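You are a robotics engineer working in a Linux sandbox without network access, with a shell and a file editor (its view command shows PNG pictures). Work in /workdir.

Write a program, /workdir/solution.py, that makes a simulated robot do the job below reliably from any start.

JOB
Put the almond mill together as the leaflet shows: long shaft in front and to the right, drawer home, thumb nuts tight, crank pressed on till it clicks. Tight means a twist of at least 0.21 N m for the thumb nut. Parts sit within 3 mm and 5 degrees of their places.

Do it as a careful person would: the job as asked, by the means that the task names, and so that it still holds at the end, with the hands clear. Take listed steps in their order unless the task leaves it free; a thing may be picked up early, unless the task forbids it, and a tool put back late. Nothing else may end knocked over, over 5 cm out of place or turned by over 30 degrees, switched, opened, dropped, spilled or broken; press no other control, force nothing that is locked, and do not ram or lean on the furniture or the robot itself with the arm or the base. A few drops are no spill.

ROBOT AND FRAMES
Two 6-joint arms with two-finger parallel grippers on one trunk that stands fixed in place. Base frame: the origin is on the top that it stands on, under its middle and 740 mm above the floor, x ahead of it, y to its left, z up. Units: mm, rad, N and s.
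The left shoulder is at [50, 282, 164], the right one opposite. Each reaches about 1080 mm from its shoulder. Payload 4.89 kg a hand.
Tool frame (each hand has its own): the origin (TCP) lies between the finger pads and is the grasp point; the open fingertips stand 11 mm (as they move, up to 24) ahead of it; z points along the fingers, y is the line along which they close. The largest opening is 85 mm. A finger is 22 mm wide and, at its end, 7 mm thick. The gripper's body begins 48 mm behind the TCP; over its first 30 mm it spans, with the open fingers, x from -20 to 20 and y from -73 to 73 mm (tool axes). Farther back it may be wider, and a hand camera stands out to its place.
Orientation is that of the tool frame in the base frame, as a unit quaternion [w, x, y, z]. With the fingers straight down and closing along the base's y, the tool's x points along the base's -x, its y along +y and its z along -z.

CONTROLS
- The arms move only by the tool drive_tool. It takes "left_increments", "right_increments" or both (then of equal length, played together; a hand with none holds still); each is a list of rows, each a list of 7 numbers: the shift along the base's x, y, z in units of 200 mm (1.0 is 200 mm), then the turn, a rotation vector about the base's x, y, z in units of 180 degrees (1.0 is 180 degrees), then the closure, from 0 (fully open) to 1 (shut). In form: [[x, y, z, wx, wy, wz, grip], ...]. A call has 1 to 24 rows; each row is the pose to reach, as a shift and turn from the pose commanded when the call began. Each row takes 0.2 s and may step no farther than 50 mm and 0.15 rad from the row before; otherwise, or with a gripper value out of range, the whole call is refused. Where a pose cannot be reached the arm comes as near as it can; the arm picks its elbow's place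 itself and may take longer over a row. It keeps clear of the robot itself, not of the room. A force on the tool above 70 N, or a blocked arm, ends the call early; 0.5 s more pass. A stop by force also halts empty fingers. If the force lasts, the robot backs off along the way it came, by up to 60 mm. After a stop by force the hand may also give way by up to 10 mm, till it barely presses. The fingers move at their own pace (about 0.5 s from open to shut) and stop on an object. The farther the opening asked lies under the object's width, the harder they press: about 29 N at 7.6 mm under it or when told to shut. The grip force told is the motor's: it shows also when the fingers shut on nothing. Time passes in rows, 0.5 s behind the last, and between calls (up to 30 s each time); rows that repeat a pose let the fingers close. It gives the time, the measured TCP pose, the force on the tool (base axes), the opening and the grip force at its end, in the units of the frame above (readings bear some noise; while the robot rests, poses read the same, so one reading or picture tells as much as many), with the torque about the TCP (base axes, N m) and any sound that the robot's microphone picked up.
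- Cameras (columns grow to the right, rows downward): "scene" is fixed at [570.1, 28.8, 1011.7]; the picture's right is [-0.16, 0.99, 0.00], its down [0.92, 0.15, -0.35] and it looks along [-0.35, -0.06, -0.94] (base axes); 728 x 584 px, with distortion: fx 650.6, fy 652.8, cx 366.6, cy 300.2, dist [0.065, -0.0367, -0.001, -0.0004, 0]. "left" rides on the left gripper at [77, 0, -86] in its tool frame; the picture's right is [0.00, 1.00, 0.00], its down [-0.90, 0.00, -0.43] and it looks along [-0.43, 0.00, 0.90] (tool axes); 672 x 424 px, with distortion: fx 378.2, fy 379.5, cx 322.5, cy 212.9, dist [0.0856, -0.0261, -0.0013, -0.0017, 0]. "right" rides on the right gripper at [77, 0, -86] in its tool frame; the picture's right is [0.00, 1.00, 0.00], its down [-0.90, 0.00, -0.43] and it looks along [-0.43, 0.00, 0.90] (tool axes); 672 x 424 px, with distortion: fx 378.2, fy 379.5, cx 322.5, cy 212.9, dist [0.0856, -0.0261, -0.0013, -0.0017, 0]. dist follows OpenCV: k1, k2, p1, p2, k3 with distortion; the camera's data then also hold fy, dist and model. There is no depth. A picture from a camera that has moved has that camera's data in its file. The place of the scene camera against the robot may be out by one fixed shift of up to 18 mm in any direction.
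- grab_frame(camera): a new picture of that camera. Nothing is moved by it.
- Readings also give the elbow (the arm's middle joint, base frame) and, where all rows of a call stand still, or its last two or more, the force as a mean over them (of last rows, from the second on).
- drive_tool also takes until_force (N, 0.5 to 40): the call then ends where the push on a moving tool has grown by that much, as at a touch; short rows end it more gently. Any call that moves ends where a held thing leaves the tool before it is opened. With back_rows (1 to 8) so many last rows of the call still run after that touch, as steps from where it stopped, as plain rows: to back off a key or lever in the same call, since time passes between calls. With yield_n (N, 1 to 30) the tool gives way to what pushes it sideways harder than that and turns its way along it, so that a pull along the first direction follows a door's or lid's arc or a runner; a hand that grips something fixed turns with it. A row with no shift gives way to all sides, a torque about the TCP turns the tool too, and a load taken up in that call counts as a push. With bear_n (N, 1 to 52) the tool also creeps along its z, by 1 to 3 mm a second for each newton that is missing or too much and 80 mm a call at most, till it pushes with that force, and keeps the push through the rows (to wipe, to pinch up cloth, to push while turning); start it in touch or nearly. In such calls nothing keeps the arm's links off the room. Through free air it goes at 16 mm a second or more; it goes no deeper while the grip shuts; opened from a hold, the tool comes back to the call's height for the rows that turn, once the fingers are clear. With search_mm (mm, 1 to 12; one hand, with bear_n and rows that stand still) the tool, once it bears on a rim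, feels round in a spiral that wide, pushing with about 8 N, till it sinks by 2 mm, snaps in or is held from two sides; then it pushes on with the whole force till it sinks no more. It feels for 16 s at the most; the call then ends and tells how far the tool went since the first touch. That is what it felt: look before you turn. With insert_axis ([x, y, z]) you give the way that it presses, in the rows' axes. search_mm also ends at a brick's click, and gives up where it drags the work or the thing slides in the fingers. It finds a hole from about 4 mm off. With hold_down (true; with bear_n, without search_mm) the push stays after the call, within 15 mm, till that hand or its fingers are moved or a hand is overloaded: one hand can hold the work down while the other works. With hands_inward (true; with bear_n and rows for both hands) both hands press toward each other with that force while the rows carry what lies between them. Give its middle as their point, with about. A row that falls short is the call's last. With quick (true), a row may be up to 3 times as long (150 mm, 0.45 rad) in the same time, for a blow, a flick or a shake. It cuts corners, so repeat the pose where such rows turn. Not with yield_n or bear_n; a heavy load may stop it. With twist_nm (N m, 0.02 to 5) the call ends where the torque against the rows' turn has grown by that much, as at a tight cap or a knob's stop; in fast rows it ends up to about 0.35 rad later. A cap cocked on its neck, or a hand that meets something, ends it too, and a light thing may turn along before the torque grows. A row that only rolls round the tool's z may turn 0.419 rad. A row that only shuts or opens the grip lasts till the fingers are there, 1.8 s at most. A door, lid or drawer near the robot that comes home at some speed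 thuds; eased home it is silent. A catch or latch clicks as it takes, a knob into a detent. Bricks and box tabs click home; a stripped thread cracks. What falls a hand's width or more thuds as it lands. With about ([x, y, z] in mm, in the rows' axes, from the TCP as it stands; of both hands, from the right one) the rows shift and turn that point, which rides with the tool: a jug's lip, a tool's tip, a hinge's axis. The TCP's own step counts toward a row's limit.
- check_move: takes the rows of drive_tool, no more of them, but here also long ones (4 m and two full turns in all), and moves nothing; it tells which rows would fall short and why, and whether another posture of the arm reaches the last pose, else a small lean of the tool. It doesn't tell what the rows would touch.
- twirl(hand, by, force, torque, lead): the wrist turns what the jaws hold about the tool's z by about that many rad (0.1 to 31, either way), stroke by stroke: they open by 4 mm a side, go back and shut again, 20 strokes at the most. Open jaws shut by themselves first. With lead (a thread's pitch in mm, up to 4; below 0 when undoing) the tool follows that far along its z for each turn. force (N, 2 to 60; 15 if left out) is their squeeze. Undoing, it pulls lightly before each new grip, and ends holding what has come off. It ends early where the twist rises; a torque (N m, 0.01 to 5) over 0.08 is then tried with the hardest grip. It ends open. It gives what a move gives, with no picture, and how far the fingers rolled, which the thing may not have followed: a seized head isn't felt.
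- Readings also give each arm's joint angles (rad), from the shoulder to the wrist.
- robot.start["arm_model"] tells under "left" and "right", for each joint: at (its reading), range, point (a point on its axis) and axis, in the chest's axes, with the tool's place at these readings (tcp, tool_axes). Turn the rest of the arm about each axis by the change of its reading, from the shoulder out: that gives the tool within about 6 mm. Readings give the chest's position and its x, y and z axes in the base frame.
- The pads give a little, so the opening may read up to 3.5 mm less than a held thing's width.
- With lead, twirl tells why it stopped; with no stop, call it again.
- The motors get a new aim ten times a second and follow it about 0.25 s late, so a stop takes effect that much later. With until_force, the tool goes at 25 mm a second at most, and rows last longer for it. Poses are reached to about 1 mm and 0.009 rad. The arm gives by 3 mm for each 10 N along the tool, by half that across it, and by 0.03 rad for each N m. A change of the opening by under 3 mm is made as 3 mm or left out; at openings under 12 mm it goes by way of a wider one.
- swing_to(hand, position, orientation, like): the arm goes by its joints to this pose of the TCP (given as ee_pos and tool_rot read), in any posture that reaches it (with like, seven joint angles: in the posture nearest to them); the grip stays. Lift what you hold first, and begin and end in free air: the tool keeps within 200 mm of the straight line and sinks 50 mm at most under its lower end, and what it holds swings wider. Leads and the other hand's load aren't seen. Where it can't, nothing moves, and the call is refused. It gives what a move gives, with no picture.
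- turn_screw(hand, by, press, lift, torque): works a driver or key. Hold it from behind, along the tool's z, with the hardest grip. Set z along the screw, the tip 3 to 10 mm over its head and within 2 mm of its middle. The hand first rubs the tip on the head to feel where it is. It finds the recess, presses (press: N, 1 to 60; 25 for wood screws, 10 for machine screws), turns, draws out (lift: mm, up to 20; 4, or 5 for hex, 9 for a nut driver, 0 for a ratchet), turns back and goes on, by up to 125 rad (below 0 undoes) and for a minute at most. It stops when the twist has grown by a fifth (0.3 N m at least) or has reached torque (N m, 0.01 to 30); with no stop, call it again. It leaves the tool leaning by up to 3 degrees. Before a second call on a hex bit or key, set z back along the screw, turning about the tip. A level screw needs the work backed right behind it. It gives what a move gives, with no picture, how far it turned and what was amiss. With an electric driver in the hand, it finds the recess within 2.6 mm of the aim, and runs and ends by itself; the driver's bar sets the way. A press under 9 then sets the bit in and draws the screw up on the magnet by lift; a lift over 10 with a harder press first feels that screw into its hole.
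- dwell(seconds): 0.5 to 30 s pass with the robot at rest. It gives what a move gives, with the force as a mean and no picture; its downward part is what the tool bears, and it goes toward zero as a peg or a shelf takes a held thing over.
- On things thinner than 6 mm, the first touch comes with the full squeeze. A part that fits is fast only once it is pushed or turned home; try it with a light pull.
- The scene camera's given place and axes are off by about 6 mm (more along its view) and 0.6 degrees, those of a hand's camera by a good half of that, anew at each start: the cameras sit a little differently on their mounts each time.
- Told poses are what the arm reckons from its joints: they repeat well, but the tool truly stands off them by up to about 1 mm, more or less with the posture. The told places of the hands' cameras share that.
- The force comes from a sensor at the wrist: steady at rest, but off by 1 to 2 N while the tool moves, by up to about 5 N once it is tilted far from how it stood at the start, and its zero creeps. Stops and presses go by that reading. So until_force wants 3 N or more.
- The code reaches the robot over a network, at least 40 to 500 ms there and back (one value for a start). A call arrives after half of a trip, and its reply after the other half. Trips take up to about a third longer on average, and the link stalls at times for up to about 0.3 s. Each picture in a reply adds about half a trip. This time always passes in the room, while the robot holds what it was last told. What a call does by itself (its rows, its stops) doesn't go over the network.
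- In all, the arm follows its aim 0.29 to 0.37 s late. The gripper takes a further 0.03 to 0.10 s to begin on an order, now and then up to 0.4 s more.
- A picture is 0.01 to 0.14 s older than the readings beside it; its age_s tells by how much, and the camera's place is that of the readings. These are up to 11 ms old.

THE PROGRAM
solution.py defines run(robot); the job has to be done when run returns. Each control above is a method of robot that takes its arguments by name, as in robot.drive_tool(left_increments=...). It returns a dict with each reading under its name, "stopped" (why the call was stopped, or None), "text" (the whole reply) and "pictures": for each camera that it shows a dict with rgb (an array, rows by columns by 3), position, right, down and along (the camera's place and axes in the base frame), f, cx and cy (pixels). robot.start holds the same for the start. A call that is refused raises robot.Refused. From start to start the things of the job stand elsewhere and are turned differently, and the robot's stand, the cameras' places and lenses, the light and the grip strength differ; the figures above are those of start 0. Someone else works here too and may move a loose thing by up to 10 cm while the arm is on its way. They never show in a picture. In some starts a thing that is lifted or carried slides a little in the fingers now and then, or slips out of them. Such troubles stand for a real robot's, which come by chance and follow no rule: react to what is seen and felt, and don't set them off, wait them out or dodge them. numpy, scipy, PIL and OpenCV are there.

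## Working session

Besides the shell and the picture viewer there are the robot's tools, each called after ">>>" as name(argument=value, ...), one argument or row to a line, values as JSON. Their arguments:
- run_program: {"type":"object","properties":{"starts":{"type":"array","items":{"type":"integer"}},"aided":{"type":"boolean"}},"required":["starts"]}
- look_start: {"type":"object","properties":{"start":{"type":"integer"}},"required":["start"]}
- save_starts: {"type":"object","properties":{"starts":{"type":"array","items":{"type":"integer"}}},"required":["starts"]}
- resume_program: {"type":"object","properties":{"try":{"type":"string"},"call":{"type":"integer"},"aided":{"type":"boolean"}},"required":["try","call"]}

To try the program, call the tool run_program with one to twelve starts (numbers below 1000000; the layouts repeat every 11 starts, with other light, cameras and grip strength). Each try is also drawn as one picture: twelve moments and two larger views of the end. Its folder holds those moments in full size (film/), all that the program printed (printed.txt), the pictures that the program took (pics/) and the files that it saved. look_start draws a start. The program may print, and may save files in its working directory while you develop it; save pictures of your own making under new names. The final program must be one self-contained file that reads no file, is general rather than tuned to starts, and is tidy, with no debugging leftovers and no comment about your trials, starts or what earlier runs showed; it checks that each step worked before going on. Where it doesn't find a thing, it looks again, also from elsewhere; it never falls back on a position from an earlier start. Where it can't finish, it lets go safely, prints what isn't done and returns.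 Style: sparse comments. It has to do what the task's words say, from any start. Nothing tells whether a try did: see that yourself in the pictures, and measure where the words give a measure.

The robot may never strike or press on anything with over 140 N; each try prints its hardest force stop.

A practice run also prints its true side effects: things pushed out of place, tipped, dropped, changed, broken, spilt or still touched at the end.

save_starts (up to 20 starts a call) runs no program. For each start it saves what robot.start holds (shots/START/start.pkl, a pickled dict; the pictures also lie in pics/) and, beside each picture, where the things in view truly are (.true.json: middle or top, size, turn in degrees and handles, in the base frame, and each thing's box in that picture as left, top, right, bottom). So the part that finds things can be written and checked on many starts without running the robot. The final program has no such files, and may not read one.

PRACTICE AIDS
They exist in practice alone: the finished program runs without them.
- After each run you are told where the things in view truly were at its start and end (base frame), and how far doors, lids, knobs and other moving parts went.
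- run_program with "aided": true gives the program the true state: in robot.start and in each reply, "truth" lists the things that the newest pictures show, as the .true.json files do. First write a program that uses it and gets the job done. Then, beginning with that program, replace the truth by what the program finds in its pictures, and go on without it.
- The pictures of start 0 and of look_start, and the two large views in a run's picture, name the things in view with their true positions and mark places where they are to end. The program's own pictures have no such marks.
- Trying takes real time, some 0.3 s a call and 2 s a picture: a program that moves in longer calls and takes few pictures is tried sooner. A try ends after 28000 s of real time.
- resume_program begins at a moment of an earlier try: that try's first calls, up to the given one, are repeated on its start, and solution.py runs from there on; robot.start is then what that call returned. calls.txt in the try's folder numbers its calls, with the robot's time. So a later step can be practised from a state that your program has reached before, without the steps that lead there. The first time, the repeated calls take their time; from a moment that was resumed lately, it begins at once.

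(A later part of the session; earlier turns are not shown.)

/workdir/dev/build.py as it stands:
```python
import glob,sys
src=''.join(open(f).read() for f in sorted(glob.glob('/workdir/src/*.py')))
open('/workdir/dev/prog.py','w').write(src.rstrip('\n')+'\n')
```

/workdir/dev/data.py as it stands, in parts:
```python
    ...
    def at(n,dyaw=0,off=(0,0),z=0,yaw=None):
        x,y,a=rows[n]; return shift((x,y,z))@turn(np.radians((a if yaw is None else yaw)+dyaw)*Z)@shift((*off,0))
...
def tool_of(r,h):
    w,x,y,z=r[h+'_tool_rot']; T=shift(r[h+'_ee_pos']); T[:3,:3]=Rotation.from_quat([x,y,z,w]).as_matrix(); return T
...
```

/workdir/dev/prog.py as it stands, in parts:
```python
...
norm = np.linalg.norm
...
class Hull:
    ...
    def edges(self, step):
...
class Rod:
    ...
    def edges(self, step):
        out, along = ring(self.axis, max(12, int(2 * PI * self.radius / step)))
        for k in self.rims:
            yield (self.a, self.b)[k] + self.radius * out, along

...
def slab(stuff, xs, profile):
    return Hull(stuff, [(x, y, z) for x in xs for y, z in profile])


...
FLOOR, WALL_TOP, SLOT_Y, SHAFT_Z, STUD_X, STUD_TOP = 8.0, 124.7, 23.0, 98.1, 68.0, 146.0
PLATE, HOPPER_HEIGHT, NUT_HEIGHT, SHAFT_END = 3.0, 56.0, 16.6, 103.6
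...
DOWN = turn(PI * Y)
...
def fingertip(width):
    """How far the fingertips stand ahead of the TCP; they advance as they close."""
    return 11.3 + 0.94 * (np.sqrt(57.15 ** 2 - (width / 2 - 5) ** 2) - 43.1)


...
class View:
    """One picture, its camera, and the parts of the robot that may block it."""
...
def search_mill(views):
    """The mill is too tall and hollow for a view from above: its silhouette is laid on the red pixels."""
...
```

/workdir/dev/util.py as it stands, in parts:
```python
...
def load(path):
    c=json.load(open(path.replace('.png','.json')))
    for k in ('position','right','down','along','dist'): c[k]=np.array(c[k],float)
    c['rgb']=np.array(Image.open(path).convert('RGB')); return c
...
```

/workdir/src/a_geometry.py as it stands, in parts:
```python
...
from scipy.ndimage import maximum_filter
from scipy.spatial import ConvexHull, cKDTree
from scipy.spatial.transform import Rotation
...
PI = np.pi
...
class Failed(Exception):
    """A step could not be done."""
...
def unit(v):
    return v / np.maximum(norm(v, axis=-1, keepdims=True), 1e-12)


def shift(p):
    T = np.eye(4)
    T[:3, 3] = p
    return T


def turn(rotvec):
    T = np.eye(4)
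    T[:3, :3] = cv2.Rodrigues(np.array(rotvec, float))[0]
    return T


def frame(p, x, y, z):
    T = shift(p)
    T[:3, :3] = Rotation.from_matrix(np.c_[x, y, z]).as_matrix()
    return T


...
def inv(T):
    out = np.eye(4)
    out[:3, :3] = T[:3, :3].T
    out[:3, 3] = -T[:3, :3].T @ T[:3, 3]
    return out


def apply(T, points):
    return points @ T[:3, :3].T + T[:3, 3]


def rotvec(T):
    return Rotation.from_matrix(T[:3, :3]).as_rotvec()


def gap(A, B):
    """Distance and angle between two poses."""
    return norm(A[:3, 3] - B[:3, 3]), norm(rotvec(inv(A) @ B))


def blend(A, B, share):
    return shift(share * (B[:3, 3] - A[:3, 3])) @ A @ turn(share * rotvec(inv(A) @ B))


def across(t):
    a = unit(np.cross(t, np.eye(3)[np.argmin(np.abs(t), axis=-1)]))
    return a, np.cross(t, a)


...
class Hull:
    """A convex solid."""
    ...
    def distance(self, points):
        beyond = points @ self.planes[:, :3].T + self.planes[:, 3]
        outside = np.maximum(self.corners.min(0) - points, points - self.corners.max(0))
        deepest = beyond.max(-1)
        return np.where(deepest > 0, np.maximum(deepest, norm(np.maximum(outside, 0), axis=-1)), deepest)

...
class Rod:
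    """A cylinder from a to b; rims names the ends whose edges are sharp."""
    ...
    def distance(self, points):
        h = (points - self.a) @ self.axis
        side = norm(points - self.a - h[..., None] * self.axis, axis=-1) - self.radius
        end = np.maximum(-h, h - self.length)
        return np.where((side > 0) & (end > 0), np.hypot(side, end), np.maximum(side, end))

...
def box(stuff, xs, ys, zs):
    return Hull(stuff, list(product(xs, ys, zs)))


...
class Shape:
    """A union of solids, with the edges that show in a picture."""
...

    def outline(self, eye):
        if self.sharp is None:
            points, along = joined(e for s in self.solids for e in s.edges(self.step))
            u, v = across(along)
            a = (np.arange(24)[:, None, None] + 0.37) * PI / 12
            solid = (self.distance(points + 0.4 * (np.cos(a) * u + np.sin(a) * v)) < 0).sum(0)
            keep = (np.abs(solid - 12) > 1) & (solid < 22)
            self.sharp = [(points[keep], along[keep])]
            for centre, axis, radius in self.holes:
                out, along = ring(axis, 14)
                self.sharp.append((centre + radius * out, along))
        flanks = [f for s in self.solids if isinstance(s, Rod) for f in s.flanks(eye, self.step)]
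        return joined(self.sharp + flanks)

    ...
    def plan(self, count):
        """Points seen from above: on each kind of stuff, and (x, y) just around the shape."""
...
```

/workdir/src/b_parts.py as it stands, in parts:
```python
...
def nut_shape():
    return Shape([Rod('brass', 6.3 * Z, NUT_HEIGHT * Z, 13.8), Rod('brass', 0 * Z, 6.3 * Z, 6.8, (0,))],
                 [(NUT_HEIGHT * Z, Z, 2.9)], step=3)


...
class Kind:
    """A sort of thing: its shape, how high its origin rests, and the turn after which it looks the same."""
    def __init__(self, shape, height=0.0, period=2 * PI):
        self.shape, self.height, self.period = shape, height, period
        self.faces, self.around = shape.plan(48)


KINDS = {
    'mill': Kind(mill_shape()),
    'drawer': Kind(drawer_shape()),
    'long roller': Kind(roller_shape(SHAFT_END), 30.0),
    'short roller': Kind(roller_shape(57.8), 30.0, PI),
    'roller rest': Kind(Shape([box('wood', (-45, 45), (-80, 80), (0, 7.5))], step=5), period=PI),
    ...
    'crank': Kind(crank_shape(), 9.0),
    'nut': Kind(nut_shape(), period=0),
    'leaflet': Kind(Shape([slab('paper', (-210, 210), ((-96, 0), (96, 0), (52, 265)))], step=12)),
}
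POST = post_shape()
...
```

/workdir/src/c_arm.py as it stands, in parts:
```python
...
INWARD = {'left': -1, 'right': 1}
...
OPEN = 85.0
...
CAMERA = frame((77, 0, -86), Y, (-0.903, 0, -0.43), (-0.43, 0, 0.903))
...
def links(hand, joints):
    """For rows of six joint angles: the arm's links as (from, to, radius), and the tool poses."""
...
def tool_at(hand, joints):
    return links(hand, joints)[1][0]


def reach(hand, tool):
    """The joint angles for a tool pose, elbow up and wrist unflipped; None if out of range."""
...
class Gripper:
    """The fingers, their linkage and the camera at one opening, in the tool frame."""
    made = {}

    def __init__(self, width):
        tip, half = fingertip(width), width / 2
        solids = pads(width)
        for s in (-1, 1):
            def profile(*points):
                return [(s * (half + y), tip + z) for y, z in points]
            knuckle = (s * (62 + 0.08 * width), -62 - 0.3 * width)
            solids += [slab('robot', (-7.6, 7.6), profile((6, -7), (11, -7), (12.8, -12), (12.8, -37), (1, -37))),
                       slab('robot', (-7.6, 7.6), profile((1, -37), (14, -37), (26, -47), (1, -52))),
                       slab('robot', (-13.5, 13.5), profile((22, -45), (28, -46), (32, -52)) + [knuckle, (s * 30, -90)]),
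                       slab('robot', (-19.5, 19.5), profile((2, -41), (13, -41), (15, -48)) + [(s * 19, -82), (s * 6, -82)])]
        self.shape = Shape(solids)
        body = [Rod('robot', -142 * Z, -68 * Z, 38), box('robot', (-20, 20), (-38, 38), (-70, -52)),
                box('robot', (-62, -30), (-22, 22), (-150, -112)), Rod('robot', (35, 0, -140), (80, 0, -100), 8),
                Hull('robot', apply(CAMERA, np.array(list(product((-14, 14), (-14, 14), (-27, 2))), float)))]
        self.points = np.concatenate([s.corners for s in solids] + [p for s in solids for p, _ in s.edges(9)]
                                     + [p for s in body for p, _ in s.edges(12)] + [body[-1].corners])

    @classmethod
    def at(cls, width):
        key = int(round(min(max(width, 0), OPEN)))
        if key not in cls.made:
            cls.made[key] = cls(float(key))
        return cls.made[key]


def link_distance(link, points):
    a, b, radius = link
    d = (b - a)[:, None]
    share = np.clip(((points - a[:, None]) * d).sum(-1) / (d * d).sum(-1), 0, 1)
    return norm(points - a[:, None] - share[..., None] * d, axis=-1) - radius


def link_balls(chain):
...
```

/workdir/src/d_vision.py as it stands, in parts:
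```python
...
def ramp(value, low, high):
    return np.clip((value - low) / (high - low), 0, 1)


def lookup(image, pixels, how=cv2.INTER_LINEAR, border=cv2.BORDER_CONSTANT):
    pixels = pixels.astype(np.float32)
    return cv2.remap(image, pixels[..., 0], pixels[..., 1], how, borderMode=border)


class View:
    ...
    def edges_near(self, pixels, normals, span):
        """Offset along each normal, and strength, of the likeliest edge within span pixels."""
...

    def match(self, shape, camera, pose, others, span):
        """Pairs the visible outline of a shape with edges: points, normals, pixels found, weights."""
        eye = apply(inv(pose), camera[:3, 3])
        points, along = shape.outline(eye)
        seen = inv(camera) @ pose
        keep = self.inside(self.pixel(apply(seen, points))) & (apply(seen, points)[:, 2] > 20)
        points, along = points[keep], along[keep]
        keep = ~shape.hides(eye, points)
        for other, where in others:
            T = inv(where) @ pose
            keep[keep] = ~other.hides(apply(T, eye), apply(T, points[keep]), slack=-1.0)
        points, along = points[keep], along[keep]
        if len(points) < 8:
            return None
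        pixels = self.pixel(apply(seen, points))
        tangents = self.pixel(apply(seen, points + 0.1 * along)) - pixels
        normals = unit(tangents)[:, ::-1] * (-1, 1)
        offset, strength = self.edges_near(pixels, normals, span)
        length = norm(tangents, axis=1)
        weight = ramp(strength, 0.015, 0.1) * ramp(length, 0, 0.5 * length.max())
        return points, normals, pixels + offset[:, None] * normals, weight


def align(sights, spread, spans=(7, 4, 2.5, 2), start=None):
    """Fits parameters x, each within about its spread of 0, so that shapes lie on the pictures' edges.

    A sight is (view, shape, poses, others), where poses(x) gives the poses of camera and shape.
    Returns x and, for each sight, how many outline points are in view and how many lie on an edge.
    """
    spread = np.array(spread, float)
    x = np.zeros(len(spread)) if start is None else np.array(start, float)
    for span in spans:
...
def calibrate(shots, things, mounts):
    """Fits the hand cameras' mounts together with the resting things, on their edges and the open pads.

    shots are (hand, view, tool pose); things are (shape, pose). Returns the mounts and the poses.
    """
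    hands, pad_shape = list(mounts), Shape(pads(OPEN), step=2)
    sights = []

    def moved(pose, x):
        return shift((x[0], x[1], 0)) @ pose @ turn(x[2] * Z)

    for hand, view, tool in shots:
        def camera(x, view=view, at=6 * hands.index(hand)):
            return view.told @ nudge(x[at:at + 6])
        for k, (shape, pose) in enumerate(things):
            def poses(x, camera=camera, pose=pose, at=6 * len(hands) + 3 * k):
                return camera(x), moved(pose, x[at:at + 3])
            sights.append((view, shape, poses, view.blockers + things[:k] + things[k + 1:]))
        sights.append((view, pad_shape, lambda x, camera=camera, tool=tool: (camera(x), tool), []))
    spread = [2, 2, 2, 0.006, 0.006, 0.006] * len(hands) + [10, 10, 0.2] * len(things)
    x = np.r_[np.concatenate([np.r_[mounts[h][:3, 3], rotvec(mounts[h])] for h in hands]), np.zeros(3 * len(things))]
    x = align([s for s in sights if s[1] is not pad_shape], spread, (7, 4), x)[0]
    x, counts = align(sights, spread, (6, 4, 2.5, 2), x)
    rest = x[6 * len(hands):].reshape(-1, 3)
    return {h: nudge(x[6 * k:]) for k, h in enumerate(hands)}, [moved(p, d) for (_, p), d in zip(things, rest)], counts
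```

```bash
cd /workdir; python3 - <<'E'
p='src/d_vision.py'; s=open(p).read()
s=s.replace('''    def match(self, shape''','''    def snap(self, pixels, normals, weight, span):
        """The shift of up to span pixels that lays an outline best on the picture's edges."""
        shifts = np.array(list(product(np.arange(-span, span + 1), repeat=2)))
        some = slice(None, None, len(pixels) // 150 + 1)
        spots, normals = pixels[some, None] + shifts, normals[some, None]
        slope = norm(lookup(self.tones, spots + normals) - lookup(self.tones, spots - normals), axis=2)
        score = weight[some] @ (slope / (slope + 0.15))
        return shifts[np.argmax(score * np.exp(-0.1 * (shifts ** 2).sum(1) / span ** 2))]

    def match(self, shape''')
s=s.replace('''        offset, strength = self.edges_near(pixels, normals, span)
        length = norm(tangents, axis=1)
        weight = ramp(strength, 0.015, 0.1) * ramp(length, 0, 0.5 * length.max())
        return points, normals, pixels + offset[:, None] * normals, weight
''','''        length = norm(tangents, axis=1)
        weight = ramp(length, 0, 0.5 * length.max())
        if span > 4:
            pixels = pixels + self.snap(pixels, normals, weight, span)
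        offset, strength = self.edges_near(pixels, normals, min(span, 4))
        return points, normals, pixels + offset[:, None] * normals, weight * ramp(strength, 0.015, 0.1)
''')
s=s.replace("(7, 4, 2.5, 2)","(9, 5, 3, 2)")
s=s.replace('''    x = align([s for s in sights if s[1] is not pad_shape], spread, (7, 4), x)[0]
    x, counts = align(sights, spread, (6, 4, 2.5, 2), x)
''','''    x, counts = align(sights, spread, (20, 10, 5, 3, 2, 2), x)
''')
open(p,'w').write(s)
E
python3 dev/build.py;  OMP_NUM_THREADS=1 timeout 570 python3 dev/t_detect.py
```

```text
[ 0.6  0.  -0.6  0.9 -1.8 -2.3] [ 0.4  2.7  0.6 -1.9 -1.2  0.8] [83 64 70 48 79 59 69 39]
0 mill [133.3  39.6] 90.0 c0.00 e0.47 | dr 2/-1 37,76 | L0.69 | lo 1/1 59,78 | L0.22 | sh 1/0 60,75 | ho 2/0 72,77 | li 2/0 66,80 | ro 2/0 43,76 | cr 1/1 50,79 | nu 2/0 74,67 | nu 2/0 44,71 10.1
[-1.4 -1.3 -0.3 -2.6  1.4 -1.1] [-2.3 -0.   0.7  5.4  0.4 -2.1] [83 86 70 52 80 87 65 50]
1 mill [214.4   9.3] -89.8 c0.00 e0.54 | dr 1/0 43,81 | L0.01 | sh 2/-0 62,74 | L0.41 | lo 2/0 51,64 | ho 1/-0 78,85 | li 2/-0 69,77 | ro 3/-1 39,82 | cr 4/-0 68,65 | nu 2/0 80,62 | nu 4/0 65,58 9.5
[ 0.7  3.3  0.9 -4.2  2.  -1.1] [-1.3  0.6 -1.   6.2  2.2  2.6] [87 50 68 67 82 42 66 70]
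2 mill [216.5   9.7] -90.0 c0.00 e0.42 | dr 1/0 35,72 | L0.70 | lo 1/-0 63,85 | L0.00 | sh 2/-0 61,81 | ho 2/0 71,80 | li 2/-1 70,70 | ro 1/-0 35,93 | cr 2/1 66,86 | nu 1/0 68,80 | nu 1/0 81,63 7.1
[ 1.9 -2.8  1.2  1.2 -0.9 -3.3] [ 1.7 -2.6  0.3 -3.1 -0.6  1.9] [83 74 75 42 77 79 63 28]
3 mill [133.2  39.1] 89.8 c0.00 e0.59 | dr 1/-0 55,60 | L0.25 | sh 1/-0 60,80 | L0.62 | lo 1/0 56,83 | ho 3/-0 73,74 | li 4/-0 68,64 | ro 2/-0 45,74 | cr 2/-0 44,74 | nu 3/0 85,72 | nu 1/0 77,64 8.4
[ 0.7 -0.6 -2.7  4.6 -1.6  6.3] [-3.  -3.4 -1.9  0.6  0.   3.2] [85 53 59 41 79 74 63 43]
4 mill [163.3  10.4] -90.0 c0.00 e0.48 | dr 2/-0 44,73 | L0.00 | sh 3/-0 68,74 | L0.45 | lo 2/-1 56,67 | ho 1/0 74,70 | li 3/0 69,75 | ro 3/-0 39,65 | cr 4/-0 62,61 | nu 2/0 79,56 | nu 2/0 75,45 9.2
[-0.6 -4.5 -0.1  8.  -0.8  3.6] [ 0.9 -2.6  0.3 -6.3 -1.  -0.1] [68 58 67 49 58 76 61 43]
5 mill [212.3 -41.2] -90.1 c0.00 e0.50 | dr 3/0 36,72 | L0.50 | lo 3/-0 60,71 | L0.04 | sh 3/-0 60,67 | ho 2/1 69,78 | li 1/0 66,59 | ro 4/-0 37,62 | cr 5/1 61,74 | nu 5/0 80,68 | nu 3/0 80,59 9.6
[-0.5 -0.8 -2.8  0.9  0.8  0.2] [ 0.3 -1.1  0.6  1.8  0.9  2.1] [82 87 81 66 80 82 70 49]
6 mill [214.6  60. ] -89.9 c0.00 e0.67 | dr 1/1 36,74 | L0.47 | lo 2/-1 60,75 | L0.00 | sh 1/1 67,63 | ho 1/0 66,73 | li 0/0 64,79 | ro 2/-1 40,82 | cr 2/-0 64,70 | nu 2/0 82,81 | nu 0/0 82,75 9.3
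[-0.7  0.7  3.8  3.1 -1.6  3.2] [-1.6  2.8 -0.6 -2.3 -1.2 -1.2] [72 57 55 54 70 58 58 53]
7 mill [213.4   9.8] -90.1 c0.00 e0.43 | dr 2/0 39,73 | L0.05 | sh 3/-0 64,65 | L0.53 | lo 47/-180 53,65 | ho 1/-0 69,79 | li 1/-1 65,71 | ro 3/0 41,61 | cr 3/1 51,52 | nu 2/0 78,57 | nu 2/0 75,47 10.1
[ 1.2 -4.   1.9 -0.4 -0.4 -0. ] [ 1.1  1.8 -0.1 -0.3  0.2  1. ] [79 89 80 68 81 96 73 88]
8 mill [214.6  10.2] -90.0 c0.00 e0.51 | dr 1/0 49,83 | L0.03 | sh 1/0 64,77 | L0.29 | sh 85/0 66,74 | ho 1/0 72,90 | li 1/-0 74,83 | ro 1/0 41,92 | cr 2/1 56,83 | nu 1/0 82,76 | nu 1/0 83,73 9.7
[ 3.8 -1.5 -1.8 -0.8 -1.1  0.4] [ 1.7  0.5 -0.2  2.2  2.2  2.1] [76 49 74 52 77 77 72 61]
9 mill [213.9   9.9] -90.0 c0.00 e0.66 | dr 2/-1 38,78 | L0.02 | sh 1/-0 67,80 | L0.39 | sh 84/-0 66,73 | ho 1/1 73,82 | li 2/-0 73,68 | ro 1/-0 37,94 | cr 2/0 65,81 | nu 1/0 82,66 | nu 1/0 77,66 8.7
[ 0.5 -1.8 -0.3 -3.9  2.3 -0.4] [ 1.1 -2.1  0.2 -2.7 -5.6  2.6] [72 36 64 43 72 38 56 46]
10 mill [212.4  12.5] -89.9 c0.00 e0.48 | dr 6/-1 46,64 | L0.10 | sh 1/0 69,55 | L0.45 | lo 2/0 56,59 | ho 5/-1 70,65 | li 6/0 70,57 | ro 1/0 41,45 | cr 5/0 68,60 | nu 4/0 81,58 | nu 3/0 78,48 9.5
```

```bash
cd /workdir; python3 - <<'E'
p='src/a_geometry.py'; s=open(p).read()
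s=s.replace("from scipy.spatial import ConvexHull","from scipy.sparse.csgraph import dijkstra\nfrom scipy.spatial import ConvexHull")
s=s.replace('''    def outline(self, eye):''','''    def skin(self, step):
        """Points spread over the corners and edges."""
        return np.concatenate([self.corners] + [p for s in self.solids for p, _ in s.edges(step)])

    def outline(self, eye):''')
s=s.replace('''def across(t):''','''def aim(eye, target, up):
    """A camera's pose."""
    along = unit(np.subtract(target, eye))
    right = unit(np.cross(along, up))
    return frame(eye, right, np.cross(along, right), along)


def across(t):''')
open(p,'w').write(s)
p='src/b_parts.py'; s=open(p).read()
s=s.replace("        self.faces, self.around = shape.plan(48)\n","        self.faces, self.around = shape.plan(48)\n        self.points = shape.skin(15)\n")
s=s.replace("    'nut': Kind(nut_shape(), period=0),\n","    'first nut': Kind(nut_shape(), period=0),\n    'second nut': Kind(nut_shape(), period=0),\n")
open(p,'w').write(s)
p='src/c_arm.py'; s=open(p).read()
old=s[s.index("        self.shape = Shape(solids)\n"):s.index("    @classmethod")]
new='''        self.fingers = Shape(solids)
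        self.whole = Shape(solids + [
            Rod('robot', -142 * Z, -68 * Z, 38), box('robot', (-20, 20), (-38, 38), (-70, -52)),
            box('robot', (-62, -30), (-22, 22), (-150, -112)), Rod('robot', (35, 0, -140), (80, 0, -100), 8),
            Hull('robot', apply(CAMERA, np.array(list(product((-14, 14), (-14, 14), (-27, 2))), float)))])
        self.points = self.whole.skin(10)

'''
s=s.replace(old,new)
open(p,'w').write(s)
E
sed -i 's/Gripper.at(r\[h+._gripper_width.\]).shape/Gripper.at(r[h+"_gripper_width"]).fingers/' dev/data.py
cat > src/e_motion.py <<'E'
# ---------------------------------------------------------------- moving

ROOM = np.array([[-280.0, -590.0, 0.0], [570.0, 590.0, 1500.0]])
LEVERS = np.array([500.0, 500.0, 420.0, 260.0, 260.0, 100.0])
MARGIN, LINK_MARGIN = 14.0, 6.0
ROW_MM, ROW_RAD, ROWS = 40.0, 0.12, 24


class Slipped(Failed):
    """The part is no longer in the hand."""


class Hand:
    """One arm: its readings, its camera's mount, and the part it holds with that part's pose in the tool frame."""

    def __init__(self, side):
        self.side, self.closure, self.mount = side, 0.0, np.eye(4)
        self.part = self.hold = None

    def read(self, reply):
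        self.tool = shift(reply[self.side + '_ee_pos'])
        self.tool[:3, :3] = Rotation.from_quat(np.roll(reply[self.side + '_tool_rot'], -1)).as_matrix()
        self.joints = np.delete(np.array(reply[self.side + '_joint angles'], float), 2)
        self.width = float(reply[self.side + '_gripper_width'])
        self.force = np.array(reply[self.side + '_contact_force'], float)
        self.torque = np.array(reply[self.side + '_wrist_torque'], float)

    def body(self, own_view=False):
        """The arm, the gripper and its load as shapes with their poses."""
        rods = []
        for k, (a, b, radius) in enumerate(links(self.side, self.joints)[0]):
            end = 0.8 * radius * unit(b[0] - a[0])
            rods.append(Rod('robot', a[0] - end * (k > 1), b[0] + end * (0 < k < 8), radius - 1))
        gripper = Gripper.at(self.width)
        return [(Shape(rods), np.eye(4)), (gripper.fingers if own_view else gripper.whole, self.tool)]


class Cell:
    """The robot among the things it knows of."""

    def __init__(self, robot):
        self.robot, self.poses = robot, {}
        self.hands = [Hand(side) for side in INWARD]
        self.unseen = [(Shape([box('unseen', *ROOM.T[:2], (0, 270))]), np.eye(4))]
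        self.note(robot.start)

    def note(self, reply):
        for hand in self.hands:
            hand.read(reply)
            if hand.part:
                self.poses[hand.part] = hand.tool @ hand.hold
        return reply

    def other(self, hand):
        return self.hands[hand is self.hands[0]]

    def things(self, *but):
        return [(KINDS[name].shape, pose) for name, pose in self.poses.items() if name not in but]

    def obstacles(self, hand, *but):
        return self.things(hand.part, *but) + self.unseen + [(POST, np.eye(4))] + self.other(hand).body()

    def view(self, hand=None):
        """A new picture from a hand's camera, or from the scene camera."""
        camera = hand.side if hand else 'scene'
        blockers = [(POST, np.eye(4))] + [part for h in self.hands for part in h.body(h is hand)]
        return View(self.robot.grab_frame(camera=camera)['pictures'][camera], blockers, hand.mount if hand else np.eye(4))

    def drive(self, hand, poses, **options):
        """Takes the tool through these poses; returns why it was stopped, or None."""
        for first in range(0, len(poses), ROWS):
            rows = [[*((pose[:3, 3] - hand.tool[:3, 3]) / 200).tolist(), *(rotvec(pose @ inv(hand.tool)) / PI).tolist(),
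                     hand.closure] for pose in poses[first:first + ROWS]]
            self.reply = self.note(self.robot.drive_tool(**{hand.side + '_increments': rows}, **options))
            if hand.part and hand.width < 1.0:
                raise Slipped(f'the {hand.part} slipped out of the hand')
            if self.reply['stopped']:
                return self.reply['stopped']
        return None

    def line(self, hand, goal, step=20.0, **options):
        far, angle = gap(hand.tool, goal)
        count = int(max(far / step, angle / ROW_RAD * ROW_MM / max(step, 20))) + 1
        return self.drive(hand, [blend(hand.tool, goal, (k + 1) / count) for k in range(count)], **options)

    def grip(self, hand, width):
        hand.closure = float(np.clip(1 - width / OPEN, 0, 1))
        self.drive(hand, [hand.tool] * 2)

    def route(self, hand, goal):
        """Joint angles through which the arm gets to the goal's with room to spare."""
        obstacles, points = self.obstacles(hand), carried(hand.width, hand.part, hand.hold)
        ends = np.array([hand.joints, goal])
        at_ends, tips = clearance(hand.side, ends, points, obstacles), links(hand.side, ends)[1][:, :3, 3]

        def free(joints):
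            away = norm(links(hand.side, joints)[1][:, None, :3, 3] - tips, axis=2)
            need = np.minimum((at_ends - 1 + 0.06 * np.maximum(away - 15, 0)).min(1), MARGIN)
            return clearance(hand.side, joints, points, obstacles) >= need

        nodes, open_ways, shut_ways, rng = list(ends), set(), set(), np.random.default_rng(0)
        for scatter in (0, 50, 100, 160, 220):
            shares = np.clip(rng.uniform(-0.3, 1.3, (60 if scatter else 0, 1)), 0, 1)
            for tool in links(hand.side, ends[0] + shares * (ends[1] - ends[0]))[1]:
                offset = scatter * rng.uniform(0.3, 1) * (rng.normal(size=3) * 0.6 + 0.7 * Z)
                joints = reach(hand.side, shift(offset) @ tool @ turn(rng.normal(size=3) * scatter / 1000))
                if joints is not None and free(joints[None])[0]:
                    nodes.append(joints)
            lengths = norm((np.array(nodes)[:, None] - nodes) * LEVERS, axis=2) + 30
            for _ in range(60):
                for i, j in shut_ways:
                    lengths[i, j] = lengths[j, i] = 0
                before = dijkstra(lengths, indices=1, return_predecessors=True)[1]
                if before[0] < 0:
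                    break
                path = [0]
                while path[-1] != 1:
                    path.append(before[path[-1]])
                for way in zip(path, path[1:]):
                    if way not in open_ways and not free(between(nodes[way[0]], nodes[way[1]], 10)).all():
                        shut_ways.add(way)
                        break
                    open_ways.add(way)
                else:
                    return [nodes[k] for k in path]
        raise Failed(f'the {hand.side} arm has no free way')

    def travel(self, hand, goal):
        joints = reach(hand.side, goal)
        if joints is None:
            raise Failed(f'the {hand.side} arm cannot reach that far')
        corners, poses = self.route(hand, joints), []
        for a, b in zip(corners, corners[1:]):
            tools = links(hand.side, between(a, b, 3))[1]
            effort = np.cumsum([0] + [np.max(np.divide(gap(A, B), (ROW_MM, ROW_RAD))) for A, B in zip(tools, tools[1:])])
            paces = np.r_[0.4, np.ones(int(effort[-1])), 0.4]
            poses += [tools[k] for k in np.searchsorted(effort, np.cumsum(paces) / paces.sum() * effort[-1] - 1e-9)]
        first, last = hand.tool[:3, 3] - tool_at(hand.side, corners[0])[:3, 3], goal[:3, 3] - poses[-1][:3, 3]
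        poses = [shift(offset) @ pose for offset, pose in zip(np.linspace(first, last, len(poses)), poses)]
        stopped = self.drive(hand, poses)
        if stopped or gap(hand.tool, goal)[0] > 8:
            raise Failed(f'the {hand.side} arm was held up: {stopped}')


def between(a, b, step):
    return np.linspace(a, b, int(np.abs(b - a) @ LEVERS / step) + 2)


def carried(width, part=None, hold=None):
    """Points on the gripper and its load, in the tool frame."""
    points = Gripper.at(width).points
    return np.r_[points, apply(hold, KINDS[part].points)] if part else points


def clearance(side, joints, points, obstacles):
    """For each row of joint angles, how near the arm and these tool points come to anything."""
    chain, tools = links(side, joints)
    balls, radii = link_balls(chain[3:])
    tips = points @ tools[:, :3, :3].transpose(0, 2, 1) + tools[:, None, :3, 3]
    spots, sizes = np.concatenate([balls, tips], 1), np.r_[radii + LINK_MARGIN, np.zeros(len(points))]
    room = np.minimum(spots - ROOM[0], ROOM[1] - spots).min(2)
    for shape, pose in obstacles:
        local = apply(inv(pose), spots)
        near = np.maximum(shape.low - local, local - shape.high).max(2) < sizes + 2 * MARGIN
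        if near.any():
            room[near] = np.minimum(room[near], shape.distance(local[near]))
    wrist, wrist_radii = link_balls(chain[6:])
    own = [(link_distance(link, wrist) - wrist_radii).min(1) for link in chain[:3]]
    own += [link_distance(link, tips[:, ::3]).min(1) for link in chain[:6]]
    return np.minimum((room - sizes).min(1), np.min(own, 0) - LINK_MARGIN)


E
python3 dev/build.py; cat > /tmp/m.py <<'E'
import sys; sys.path.insert(0,'/workdir/dev')
from data import *
import time
print(len(Gripper.at(50).points), {k:len(v.points) for k,v in KINDS.items()})
L=pickle.load(open(f'/workdir/runs/007_start1/log.pkl','rb'))
for c,p,r in L[3:7]:
    q=np.delete(r[c+'_joint angles'],2); T=tool_of(r,c); print(c,gap(tool_at(c,q),T),T[:3,3].round(),(reach(c,T)-q).round(3))
E
python3 /tmp/m.py; cat runs/007_start1/calls.txt | head; cat dev/mont.py; cat solution.py
```

```text
694 {'mill': 768, 'drawer': 268, 'long roller': 192, 'short roller': 192, 'roller rest': 76, 'hopper': 236, 'lid': 136, 'crank': 112, 'first nut': 84, 'second nut': 84, 'leaflet': 192}
left (np.float64(0.6941380454843544), np.float64(0.0018317835558801499)) [320. 154. 291.] [-0.     0.    -0.002  0.     0.001  0.001]
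right (np.float64(0.27162120958563235), np.float64(0.001366713467191908)) [ 321. -155.  292.] [-0.    -0.001  0.     0.    -0.     0.   ]
left (np.float64(0.296315770859476), np.float64(0.0017739272441201178)) [316. 206. 286.] [-0.    -0.001  0.001  0.    -0.001 -0.001]
right (np.float64(0.5032533586474328), np.float64(0.002541235206896866)) [ 316. -206.  286.] [-0.001 -0.001 -0.     0.001 -0.001 -0.001]
1 1.8 s drive_tool
2 4.5 s drive_tool
3 4.6 s grab_frame
4 4.7 s grab_frame
5 4.9 s grab_frame
6 6.6 s drive_tool
7 6.7 s grab_frame
8 6.9 s grab_frame
9 8.6 s drive_tool
10 8.7 s grab_frame
import sys,glob,os
from PIL import Image, ImageDraw
def mont(files,out,cols=2,crop=None,scale=1):
    ims=[Image.open(f).convert('RGB') if isinstance(f,str) else f for f in files]
    if crop: ims=[i.crop(crop) for i in ims]
    if scale!=1: ims=[i.resize((int(i.width*scale),int(i.height*scale)),Image.LANCZOS) for i in ims]
    w=max(i.width for i in ims); h=max(i.height for i in ims)
    W=Image.new('RGB',(w*cols,h*((len(ims)+cols-1)//cols)))
    for k,(i,f) in enumerate(zip(ims,files)):
        if isinstance(f,str): ImageDraw.Draw(i).text((3,3),os.path.basename(f),fill=(255,255,0))
        W.paste(i,((k%cols)*w,(k//cols)*h))
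    W.save(out)
if __name__=='__main__':
    run=sys.argv[1]; fs=sorted(f for f in glob.glob(f'/workdir/runs/{run}*/pics/*.png') if not os.path.basename(f).startswith('000'))
    idx=eval(sys.argv[2]); kw=eval(sys.argv[3]) if len(sys.argv)>3 else {}
    mont([fs[i] for i in idx],kw.pop('out','/tmp/a.png'),**kw); print(len(fs))
import sys; sys.path.insert(0,'/workdir/dev')
from kin import *
def run(robot):
    def go(h,p,R):
        try:
            r=robot.swing_to(hand=h,position=[float(v) for v in p],orientation=quat(R))
            print('ok',r['stopped'],np.round(p),r[h+'_joint angles']); return True
        except robot.Refused as e:
            print('refused',np.round(p),e); return False
    def shot(h,c,t,up):
        p,R=look(c,t,up)
        if go(h,p,R): robot.grab_frame(camera=h)
    go('right',np.array([400,-350,350.]),DOWN)
    go('left',np.array([380,300,420.]),DOWN)
    shot('left',[330,250,520],[650,50,450],[0,0,1])
    shot('left',[330,250,560],[650,0,700],[0,0,1])
    shot('left',[380,250,520],[550,-200,600],[0,0,1])
    shot('left',[330,250,520],[550,600,500],[0,0,1])
```

```bash
cd /workdir; cat > src/f_plan.py <<'E'
# ---------------------------------------------------------------- grasps and seats

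class Grasp:
    """A pinch about a point of a part: from above, but tilted about the closing line, the tips going depth past it."""

    def __init__(self, point, closing, tilt, width, depth, cost=0.0):
        z = apply(turn(tilt * closing), -Z)
        self.tool = frame(point + (depth - fingertip(width)) * z, np.cross(closing, z), closing, z)
        self.width, self.tilt, self.cost = width, tilt, cost + 4 * abs(tilt)


def tilts(most, step=10):
    return np.radians(np.arange(-most, most + 1, step))


def yaws(count):
    return [turn(2 * PI * k / count * Z) for k in range(count)]


class Step:
    """How a part goes in: its grasps, its seats in the mill's frame, and the offsets by which it comes there."""

    def __init__(self, grasps, seats, way, play=7.0):
        self.grasps, self.seats, self.way, self.play = grasps, seats, np.array(way, float), play


def roller_step(y, count):
    return Step([Grasp(0 * X, s * X, t, 49.8, -9) for s in (-1, 1) for t in tilts(60)],
                [shift((0, y, SHAFT_Z)) @ yaw @ turn(t * X) for yaw in yaws(count) for t in tilts(60, 20)], [48 * Z], 3.0)


def nut_step(x):
    return Step([Grasp(NUT_HEIGHT * Z, yaw[:3, 0], 0, 27.6, 6.5) for yaw in yaws(12)],
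                [shift((x, 0, WALL_TOP + PLATE)) @ yaw for yaw in yaws(12)], [32 * Z])


STEPS = {
    'drawer': Step([Grasp(np.array([x, -50.1, 41.4]), s * Y, t, 3.4, 14) for x in (-20, 20) for s in (-1, 1) for t in tilts(10)],
                   [shift((0, 0.4, FLOOR))], [(0, -10, 130), (0, -10, 0)]),
    'long roller': roller_step(-SLOT_Y, 1),
    'short roller': roller_step(SLOT_Y, 2),
    'hopper': Step([Grasp(49 * Z, s * X, t, 56.2, 8) for s in (-1, 1) for t in tilts(30)],
                   [shift(WALL_TOP * Z) @ yaw for yaw in yaws(2)], [34 * Z]),
    'first nut': nut_step(-STUD_X),
    'second nut': nut_step(STUD_X),
    'crank': Step([Grasp(4 * X, s * Y, t, 18, 4) for s in (-1, 1) for t in tilts(40)],
                  [shift((88, -SLOT_Y, SHAFT_Z)) @ turn(t * X) for t in tilts(180, 20)[1:]], [28 * X]),
    'lid': Step([Grasp(26 * Z, yaw[:3, 0], t, 18.4, 7) for yaw in yaws(12) for t in tilts(45, 15)],
                [shift((WALL_TOP + HOPPER_HEIGHT - 6) * Z) @ yaw for yaw in yaws(2)], [22 * Z]),
}
BACK_OFF, LIFT, AMPLE = 60.0, 25.0, 5.0


def room_for(side, tools, points, obstacles):
    """The least clearance over these tool poses; -inf where one is out of reach or the wrist would wind round."""
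    joints = [reach(side, tool) for tool in tools]
    if any(q is None for q in joints) or np.ptp(joints, axis=0).max() > 1.5:
        return -np.inf
    return clearance(side, np.array(joints), points, obstacles).min()


def backed(tool, count=4):
    return [tool @ shift(-d * Z) for d in np.linspace(0, BACK_OFF, count)]


def room_to_pick(side, name, grasp, pose, obstacles):
    tool = pose @ grasp.tool
    room = room_for(side, backed(tool), carried(grasp.width + 16), obstacles + [(KINDS[name].shape, pose)])
    if room > 0:
        room = min(room, room_for(side, [tool, shift(LIFT * Z) @ tool], carried(grasp.width), obstacles),
                   room_for(side, [shift(LIFT * Z) @ tool], carried(grasp.width, name, inv(grasp.tool)), obstacles))
    return room


def room_to_seat(side, name, grasp, mill, seat, obstacles):
    step, tool = STEPS[name], mill @ seat @ grasp.tool
    way = [mill @ shift(offset) @ seat @ grasp.tool for offset in step.way] + [tool]
    tools = [blend(a, b, share) for a, b in zip(way, way[1:]) for share in (0, 0.35, 0.7)]
    return room_for(side, tools + backed(tool), carried(grasp.width + 2 * step.play), obstacles)


E
cat > src/g_job.py <<'E'
# ---------------------------------------------------------------- the job

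SURVEY = (((330, 190, 410), (170, 60, 0)), ((300, 200, 410), (240, 220, 0)))
PARKED = (330, 310, 330)


def mirrored(point, hand):
    return np.array(point, float) * (1, -INWARD[hand.side], 1)


class Job(Cell):

    def look_from(self, hand, eye, target, up):
        self.travel(hand, aim(eye, target, up) @ inv(CAMERA))
        return self.view(hand)

    def park(self, hand):
        goal = shift(mirrored(PARKED, hand)) @ DOWN
        if gap(hand.tool, goal)[0] > 20:
            self.travel(hand, goal)

    def survey(self):
        shots = []
        for eye, target in SURVEY:
            for hand in self.hands:
                self.travel(hand, aim(mirrored(eye, hand), mirrored(target, hand), -X) @ inv(CAMERA))
            shots += [(hand, self.view(hand), hand.tool) for hand in self.hands]
        views = [view for _, view, _ in shots]
        mill, support = search_mill(views)
        self.poses['mill'] = mill
        self.unseen = [(Shape([slab('unseen', (-330, 330), ((115, 0), (263, 265), (450, 265), (450, 0)))]), mill)]
        print('mill', mill[:3, 3].round(1), support)
        for hand in self.hands:
            self.park(self.other(hand))
            for yaw in (-1.5, 0, 1.5):
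                self.travel(hand, shift(apply(mill, 230 * Z)) @ turn((yaw - 0.8 * INWARD[hand.side]) * Z) @ DOWN)
                shots.append((hand, self.view(hand), hand.tool))
        self.shots = shots
        self.park(self.hands[1])
E
cat > dev/harness.py <<'E'
import sys,pickle,os; sys.path.insert(0,'/workdir/dev')
import numpy as np
np.set_printoptions(precision=2,suppress=True,linewidth=170)
import prog
from prog import *
class Spy:
    """counts calls, keeps pictures"""
    def __init__(s,robot,n=0): s.r=robot; s.n=n; s.start=robot.start; s.Refused=robot.Refused; s.last=robot.start; s.shots=[]
    def __getattr__(s,k):
        f=getattr(s.r,k)
        def g(**a):
            s.n+=1; r=f(**a)
            if k=='grab_frame': s.shots.append((a['camera'],r['pictures'][a['camera']],{k:v for k,v in s.last.items() if k!='pictures'},s.n))
            elif 'left_ee_pos' in r: s.last=r
            if r.get('stopped'): print(f'  [{s.n}] {k} stopped:',r['stopped'])
            return r
        return g
def save(job,tag):
    pickle.dump(dict(n=job.robot.n,poses=job.poses,unseen=job.unseen,extra={k:v for k,v in job.__dict__.items() if k in('seated',)},hands=[h.__dict__ for h in job.hands]),open(f'state_{tag}.pkl','wb')); print('== state',tag,'call',job.robot.n)
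def load(robot,run,tag):
    import glob
    d=pickle.load(open(glob.glob(f'/workdir/runs/{run}*/state_{tag}.pkl')[0],'rb'))
    job=Job(Spy(robot,d['n'])); job.poses=d['poses']; job.unseen=d['unseen']; job.__dict__.update(d['extra'])
    for h,x in zip(job.hands,d['hands']): h.__dict__.update(x)
    job.note(robot.start); return job
def finish(job): pickle.dump(job.robot.shots,open('log.pkl','wb'))
E
cat > solution.py <<'E'
import sys; sys.path.insert(0,'/workdir/dev')
from harness import *
def run(robot):
    job=Job(Spy(robot))
    try: job.survey(); save(job,'survey')
    finally: finish(job)
E
python3 dev/build.py
```

```text
(no output)
```

>>> run_program(
  starts=[0,1,2,4,7],
)

```text
start 0: the program crashed; ended at 0 s after 0 calls; force stops 0; side effects: none; picture: runs/009_start0/film.png
truly, at the start (base frame, mm): flour drawer middle [267.0, -94.0, 21.0], turned 100.0 degrees; short shaft roller middle [34.0, 247.0, 30.0], turned 153.0 degrees; long shaft roller middle [119.0, 228.0, 30.0], turned 167.0 degrees; mill hopper middle [61.0, -168.0, 28.0], turned 105.0 degrees; hopper lid middle [314.0, -273.0, 17.0], turned 142.0 degrees; thumb nut middle [320.0, 62.0, 9.0], turned 126.0 degrees; thumb nut middle [285.0, 195.0, 9.0], turned 103.0 degrees; mill crank middle [259.0, 302.0, 9.0], turned -179.0 degrees
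truly, at the end (base frame, mm): flour drawer middle [267.0, -94.0, 21.0], turned 100.0 degrees; short shaft roller middle [34.0, 247.0, 30.0], turned 153.0 degrees; long shaft roller middle [119.0, 228.0, 30.0], turned 167.0 degrees; mill hopper middle [61.0, -168.0, 28.0], turned 105.0 degrees; hopper lid middle [314.0, -273.0, 17.0], turned 142.0 degrees; thumb nut middle [320.0, 62.0, 9.0], turned 126.0 degrees; thumb nut middle [285.0, 195.0, 9.0], turned 103.0 degrees; mill crank middle [259.0, 302.0, 9.0], turned -179.0 degrees
Traceback (most recent call last):
  File "solution.py", line 5, in run
    try: job.survey(); save(job,'survey')
         ~~~~~~~~~~^^
  File "/workdir/dev/prog.py", line 1015, in survey
    self.travel(hand, aim(mirrored(eye, hand), mirrored(target, hand), -X) @ inv(CAMERA))
    ~~~~~~~~~~~^^^^^^^^^^^^^^^^^^^^^^^^^^^^^^^^^^^^^^^^^^^^^^^^^^^^^^^^^^^^^^^^^^^^^^^^^^
  File "/workdir/dev/prog.py", line 868, in travel
    corners, poses = self.route(hand, joints), []
                     ~~~~~~~~~~^^^^^^^^^^^^^^
  File "/workdir/dev/prog.py", line 862, in route
    raise Failed(f'the {hand.side} arm has no free way')
prog.Failed: the left arm has no free way

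start 1: the program crashed; ended at 0 s after 0 calls; force stops 0; side effects: none; picture: runs/009_start1/film.png
truly, at the start (base frame, mm): flour drawer middle [88.0, 171.0, 21.0], turned -90.0 degrees; short shaft roller middle [278.0, -147.0, 30.0], turned -10.0 degrees; long shaft roller middle [191.0, -152.0, 30.0], turned 4.0 degrees; mill hopper middle [290.0, 158.0, 28.0], turned -155.0 degrees; thumb nut middle [-2.0, -77.0, 9.0], turned -88.0 degrees; thumb nut middle [47.0, -84.0, 9.0], turned -101.0 degrees; mill crank middle [62.0, -278.0, 9.0], turned -21.0 degrees; leaflet middle [499.0, 94.0, 133.0], turned -91.0 degrees
truly, at the end (base frame, mm): flour drawer middle [88.0, 171.0, 21.0], turned -90.0 degrees; short shaft roller middle [278.0, -147.0, 30.0], turned -10.0 degrees; long shaft roller middle [191.0, -152.0, 30.0], turned 4.0 degrees; mill hopper middle [290.0, 158.0, 28.0], turned -155.0 degrees; thumb nut middle [-2.0, -77.0, 9.0], turned -88.0 degrees; thumb nut middle [47.0, -84.0, 9.0], turned -101.0 degrees; mill crank middle [62.0, -278.0, 9.0], turned -21.0 degrees; leaflet middle [499.0, 94.0, 133.0], turned -91.0 degrees
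Traceback (most recent call last):
  File "solution.py", line 5, in run
    try: job.survey(); save(job,'survey')
         ~~~~~~~~~~^^
  File "/workdir/dev/prog.py", line 1015, in survey
    self.travel(hand, aim(mirrored(eye, hand), mirrored(target, hand), -X) @ inv(CAMERA))
    ~~~~~~~~~~~^^^^^^^^^^^^^^^^^^^^^^^^^^^^^^^^^^^^^^^^^^^^^^^^^^^^^^^^^^^^^^^^^^^^^^^^^^
  File "/workdir/dev/prog.py", line 868, in travel
    corners, poses = self.route(hand, joints), []
                     ~~~~~~~~~~^^^^^^^^^^^^^^
  File "/workdir/dev/prog.py", line 862, in route
    raise Failed(f'the {hand.side} arm has no free way')
prog.Failed: the left arm has no free way

start 2: the program crashed; ended at 0 s after 0 calls; force stops 0; side effects: none; picture: runs/009_start2/film.png
truly, at the start (base frame, mm): flour drawer middle [34.0, 133.0, 21.0], turned -97.0 degrees; short shaft roller middle [322.0, -226.0, 30.0], turned 6.0 degrees; long shaft roller middle [241.0, -257.0, 30.0], turned 21.0 degrees; mill hopper middle [288.0, 217.0, 28.0], turned -125.0 degrees; thumb nut middle [173.0, -90.0, 9.0], turned -73.0 degrees; thumb nut middle [3.0, -131.0, 9.0], turned -32.0 degrees; mill crank middle [60.0, -288.0, 9.0], turned -28.0 degrees; leaflet middle [502.0, 28.0, 133.0], turned -85.0 degrees
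truly, at the end (base frame, mm): flour drawer middle [34.0, 133.0, 21.0], turned -97.0 degrees; short shaft roller middle [322.0, -226.0, 30.0], turned 6.0 degrees; long shaft roller middle [241.0, -257.0, 30.0], turned 21.0 degrees; mill hopper middle [288.0, 217.0, 28.0], turned -125.0 degrees; thumb nut middle [173.0, -90.0, 9.0], turned -73.0 degrees; thumb nut middle [3.0, -131.0, 9.0], turned -32.0 degrees; mill crank middle [60.0, -288.0, 9.0], turned -28.0 degrees; leaflet middle [502.0, 28.0, 133.0], turned -85.0 degrees
Traceback (most recent call last):
  File "solution.py", line 5, in run
    try: job.survey(); save(job,'survey')
         ~~~~~~~~~~^^
  File "/workdir/dev/prog.py", line 1015, in survey
    self.travel(hand, aim(mirrored(eye, hand), mirrored(target, hand), -X) @ inv(CAMERA))
    ~~~~~~~~~~~^^^^^^^^^^^^^^^^^^^^^^^^^^^^^^^^^^^^^^^^^^^^^^^^^^^^^^^^^^^^^^^^^^^^^^^^^^
  File "/workdir/dev/prog.py", line 868, in travel
    corners, poses = self.route(hand, joints), []
                     ~~~~~~~~~~^^^^^^^^^^^^^^
  File "/workdir/dev/prog.py", line 862, in route
    raise Failed(f'the {hand.side} arm has no free way')
prog.Failed: the left arm has no free way

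start 4: the program crashed; ended at 0 s after 0 calls; force stops 0; side effects: none; picture: runs/009_start4/film.png
truly, at the start (base frame, mm): flour drawer middle [45.0, 130.0, 21.0], turned -60.0 degrees; short shaft roller middle [250.0, -199.0, 30.0], turned 2.0 degrees; long shaft roller middle [166.0, -224.0, 30.0], turned 17.0 degrees; mill hopper middle [226.0, 232.0, 28.0], turned -116.0 degrees; hopper lid middle [23.0, 293.0, 17.0], turned -127.0 degrees; thumb nut middle [91.0, -115.0, 9.0], turned -64.0 degrees; thumb nut middle [37.0, -125.0, 9.0], turned -57.0 degrees; mill crank middle [19.0, -271.0, 9.0], turned -30.0 degrees; leaflet middle [440.0, 22.0, 133.0], turned -96.0 degrees; roller rest middle [208.0, -200.0, 7.0], turned -89.0 degrees
truly, at the end (base frame, mm): flour drawer middle [45.0, 130.0, 21.0], turned -60.0 degrees; short shaft roller middle [250.0, -199.0, 30.0], turned 2.0 degrees; long shaft roller middle [166.0, -224.0, 30.0], turned 17.0 degrees; mill hopper middle [226.0, 232.0, 28.0], turned -116.0 degrees; hopper lid middle [23.0, 293.0, 17.0], turned -127.0 degrees; thumb nut middle [91.0, -115.0, 9.0], turned -64.0 degrees; thumb nut middle [37.0, -125.0, 9.0], turned -57.0 degrees; mill crank middle [19.0, -271.0, 9.0], turned -30.0 degrees; leaflet middle [440.0, 22.0, 133.0], turned -96.0 degrees; roller rest middle [208.0, -200.0, 7.0], turned -89.0 degrees
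Traceback (most recent call last):
  File "solution.py", line 5, in run
    try: job.survey(); save(job,'survey')
         ~~~~~~~~~~^^
  File "/workdir/dev/prog.py", line 1015, in survey
    self.travel(hand, aim(mirrored(eye, hand), mirrored(target, hand), -X) @ inv(CAMERA))
    ~~~~~~~~~~~^^^^^^^^^^^^^^^^^^^^^^^^^^^^^^^^^^^^^^^^^^^^^^^^^^^^^^^^^^^^^^^^^^^^^^^^^^
  File "/workdir/dev/prog.py", line 868, in travel
    corners, poses = self.route(hand, joints), []
                     ~~~~~~~~~~^^^^^^^^^^^^^^
  File "/workdir/dev/prog.py", line 862, in route
    raise Failed(f'the {hand.side} arm has no free way')
prog.Failed: the left arm has no free way

start 7: the program crashed; ended at 0 s after 0 calls; force stops 0; side effects: none; picture: runs/009_start7/film.png
truly, at the start (base frame, mm): flour drawer middle [61.0, 141.0, 21.0], turned -58.0 degrees; short shaft roller middle [311.0, -146.0, 30.0], turned -10.0 degrees; long shaft roller middle [224.0, -153.0, 30.0], turned 5.0 degrees; mill hopper middle [281.0, 166.0, 28.0], turned -63.0 degrees; thumb nut middle [52.0, -66.0, 9.0], turned 72.0 degrees; thumb nut middle [116.0, -118.0, 9.0], turned 142.0 degrees; mill crank middle [125.0, -297.0, 9.0], turned 13.0 degrees; leaflet middle [498.0, -49.0, 133.0], turned -85.0 degrees; roller rest middle [270.0, -138.0, 7.0], turned -101.0 degrees
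truly, at the end (base frame, mm): flour drawer middle [61.0, 141.0, 21.0], turned -58.0 degrees; short shaft roller middle [311.0, -146.0, 30.0], turned -10.0 degrees; long shaft roller middle [224.0, -153.0, 30.0], turned 5.0 degrees; mill hopper middle [281.0, 166.0, 28.0], turned -63.0 degrees; thumb nut middle [52.0, -66.0, 9.0], turned 72.0 degrees; thumb nut middle [116.0, -118.0, 9.0], turned 142.0 degrees; mill crank middle [125.0, -297.0, 9.0], turned 13.0 degrees; leaflet middle [498.0, -49.0, 133.0], turned -85.0 degrees; roller rest middle [270.0, -138.0, 7.0], turned -101.0 degrees
Traceback (most recent call last):
  File "solution.py", line 5, in run
    try: job.survey(); save(job,'survey')
         ~~~~~~~~~~^^
  File "/workdir/dev/prog.py", line 1015, in survey
    self.travel(hand, aim(mirrored(eye, hand), mirrored(target, hand), -X) @ inv(CAMERA))
    ~~~~~~~~~~~^^^^^^^^^^^^^^^^^^^^^^^^^^^^^^^^^^^^^^^^^^^^^^^^^^^^^^^^^^^^^^^^^^^^^^^^^^
  File "/workdir/dev/prog.py", line 868, in travel
    corners, poses = self.route(hand, joints), []
                     ~~~~~~~~~~^^^^^^^^^^^^^^
  File "/workdir/dev/prog.py", line 862, in route
    raise Failed(f'the {hand.side} arm has no free way')
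prog.Failed: the left arm has no free way
```

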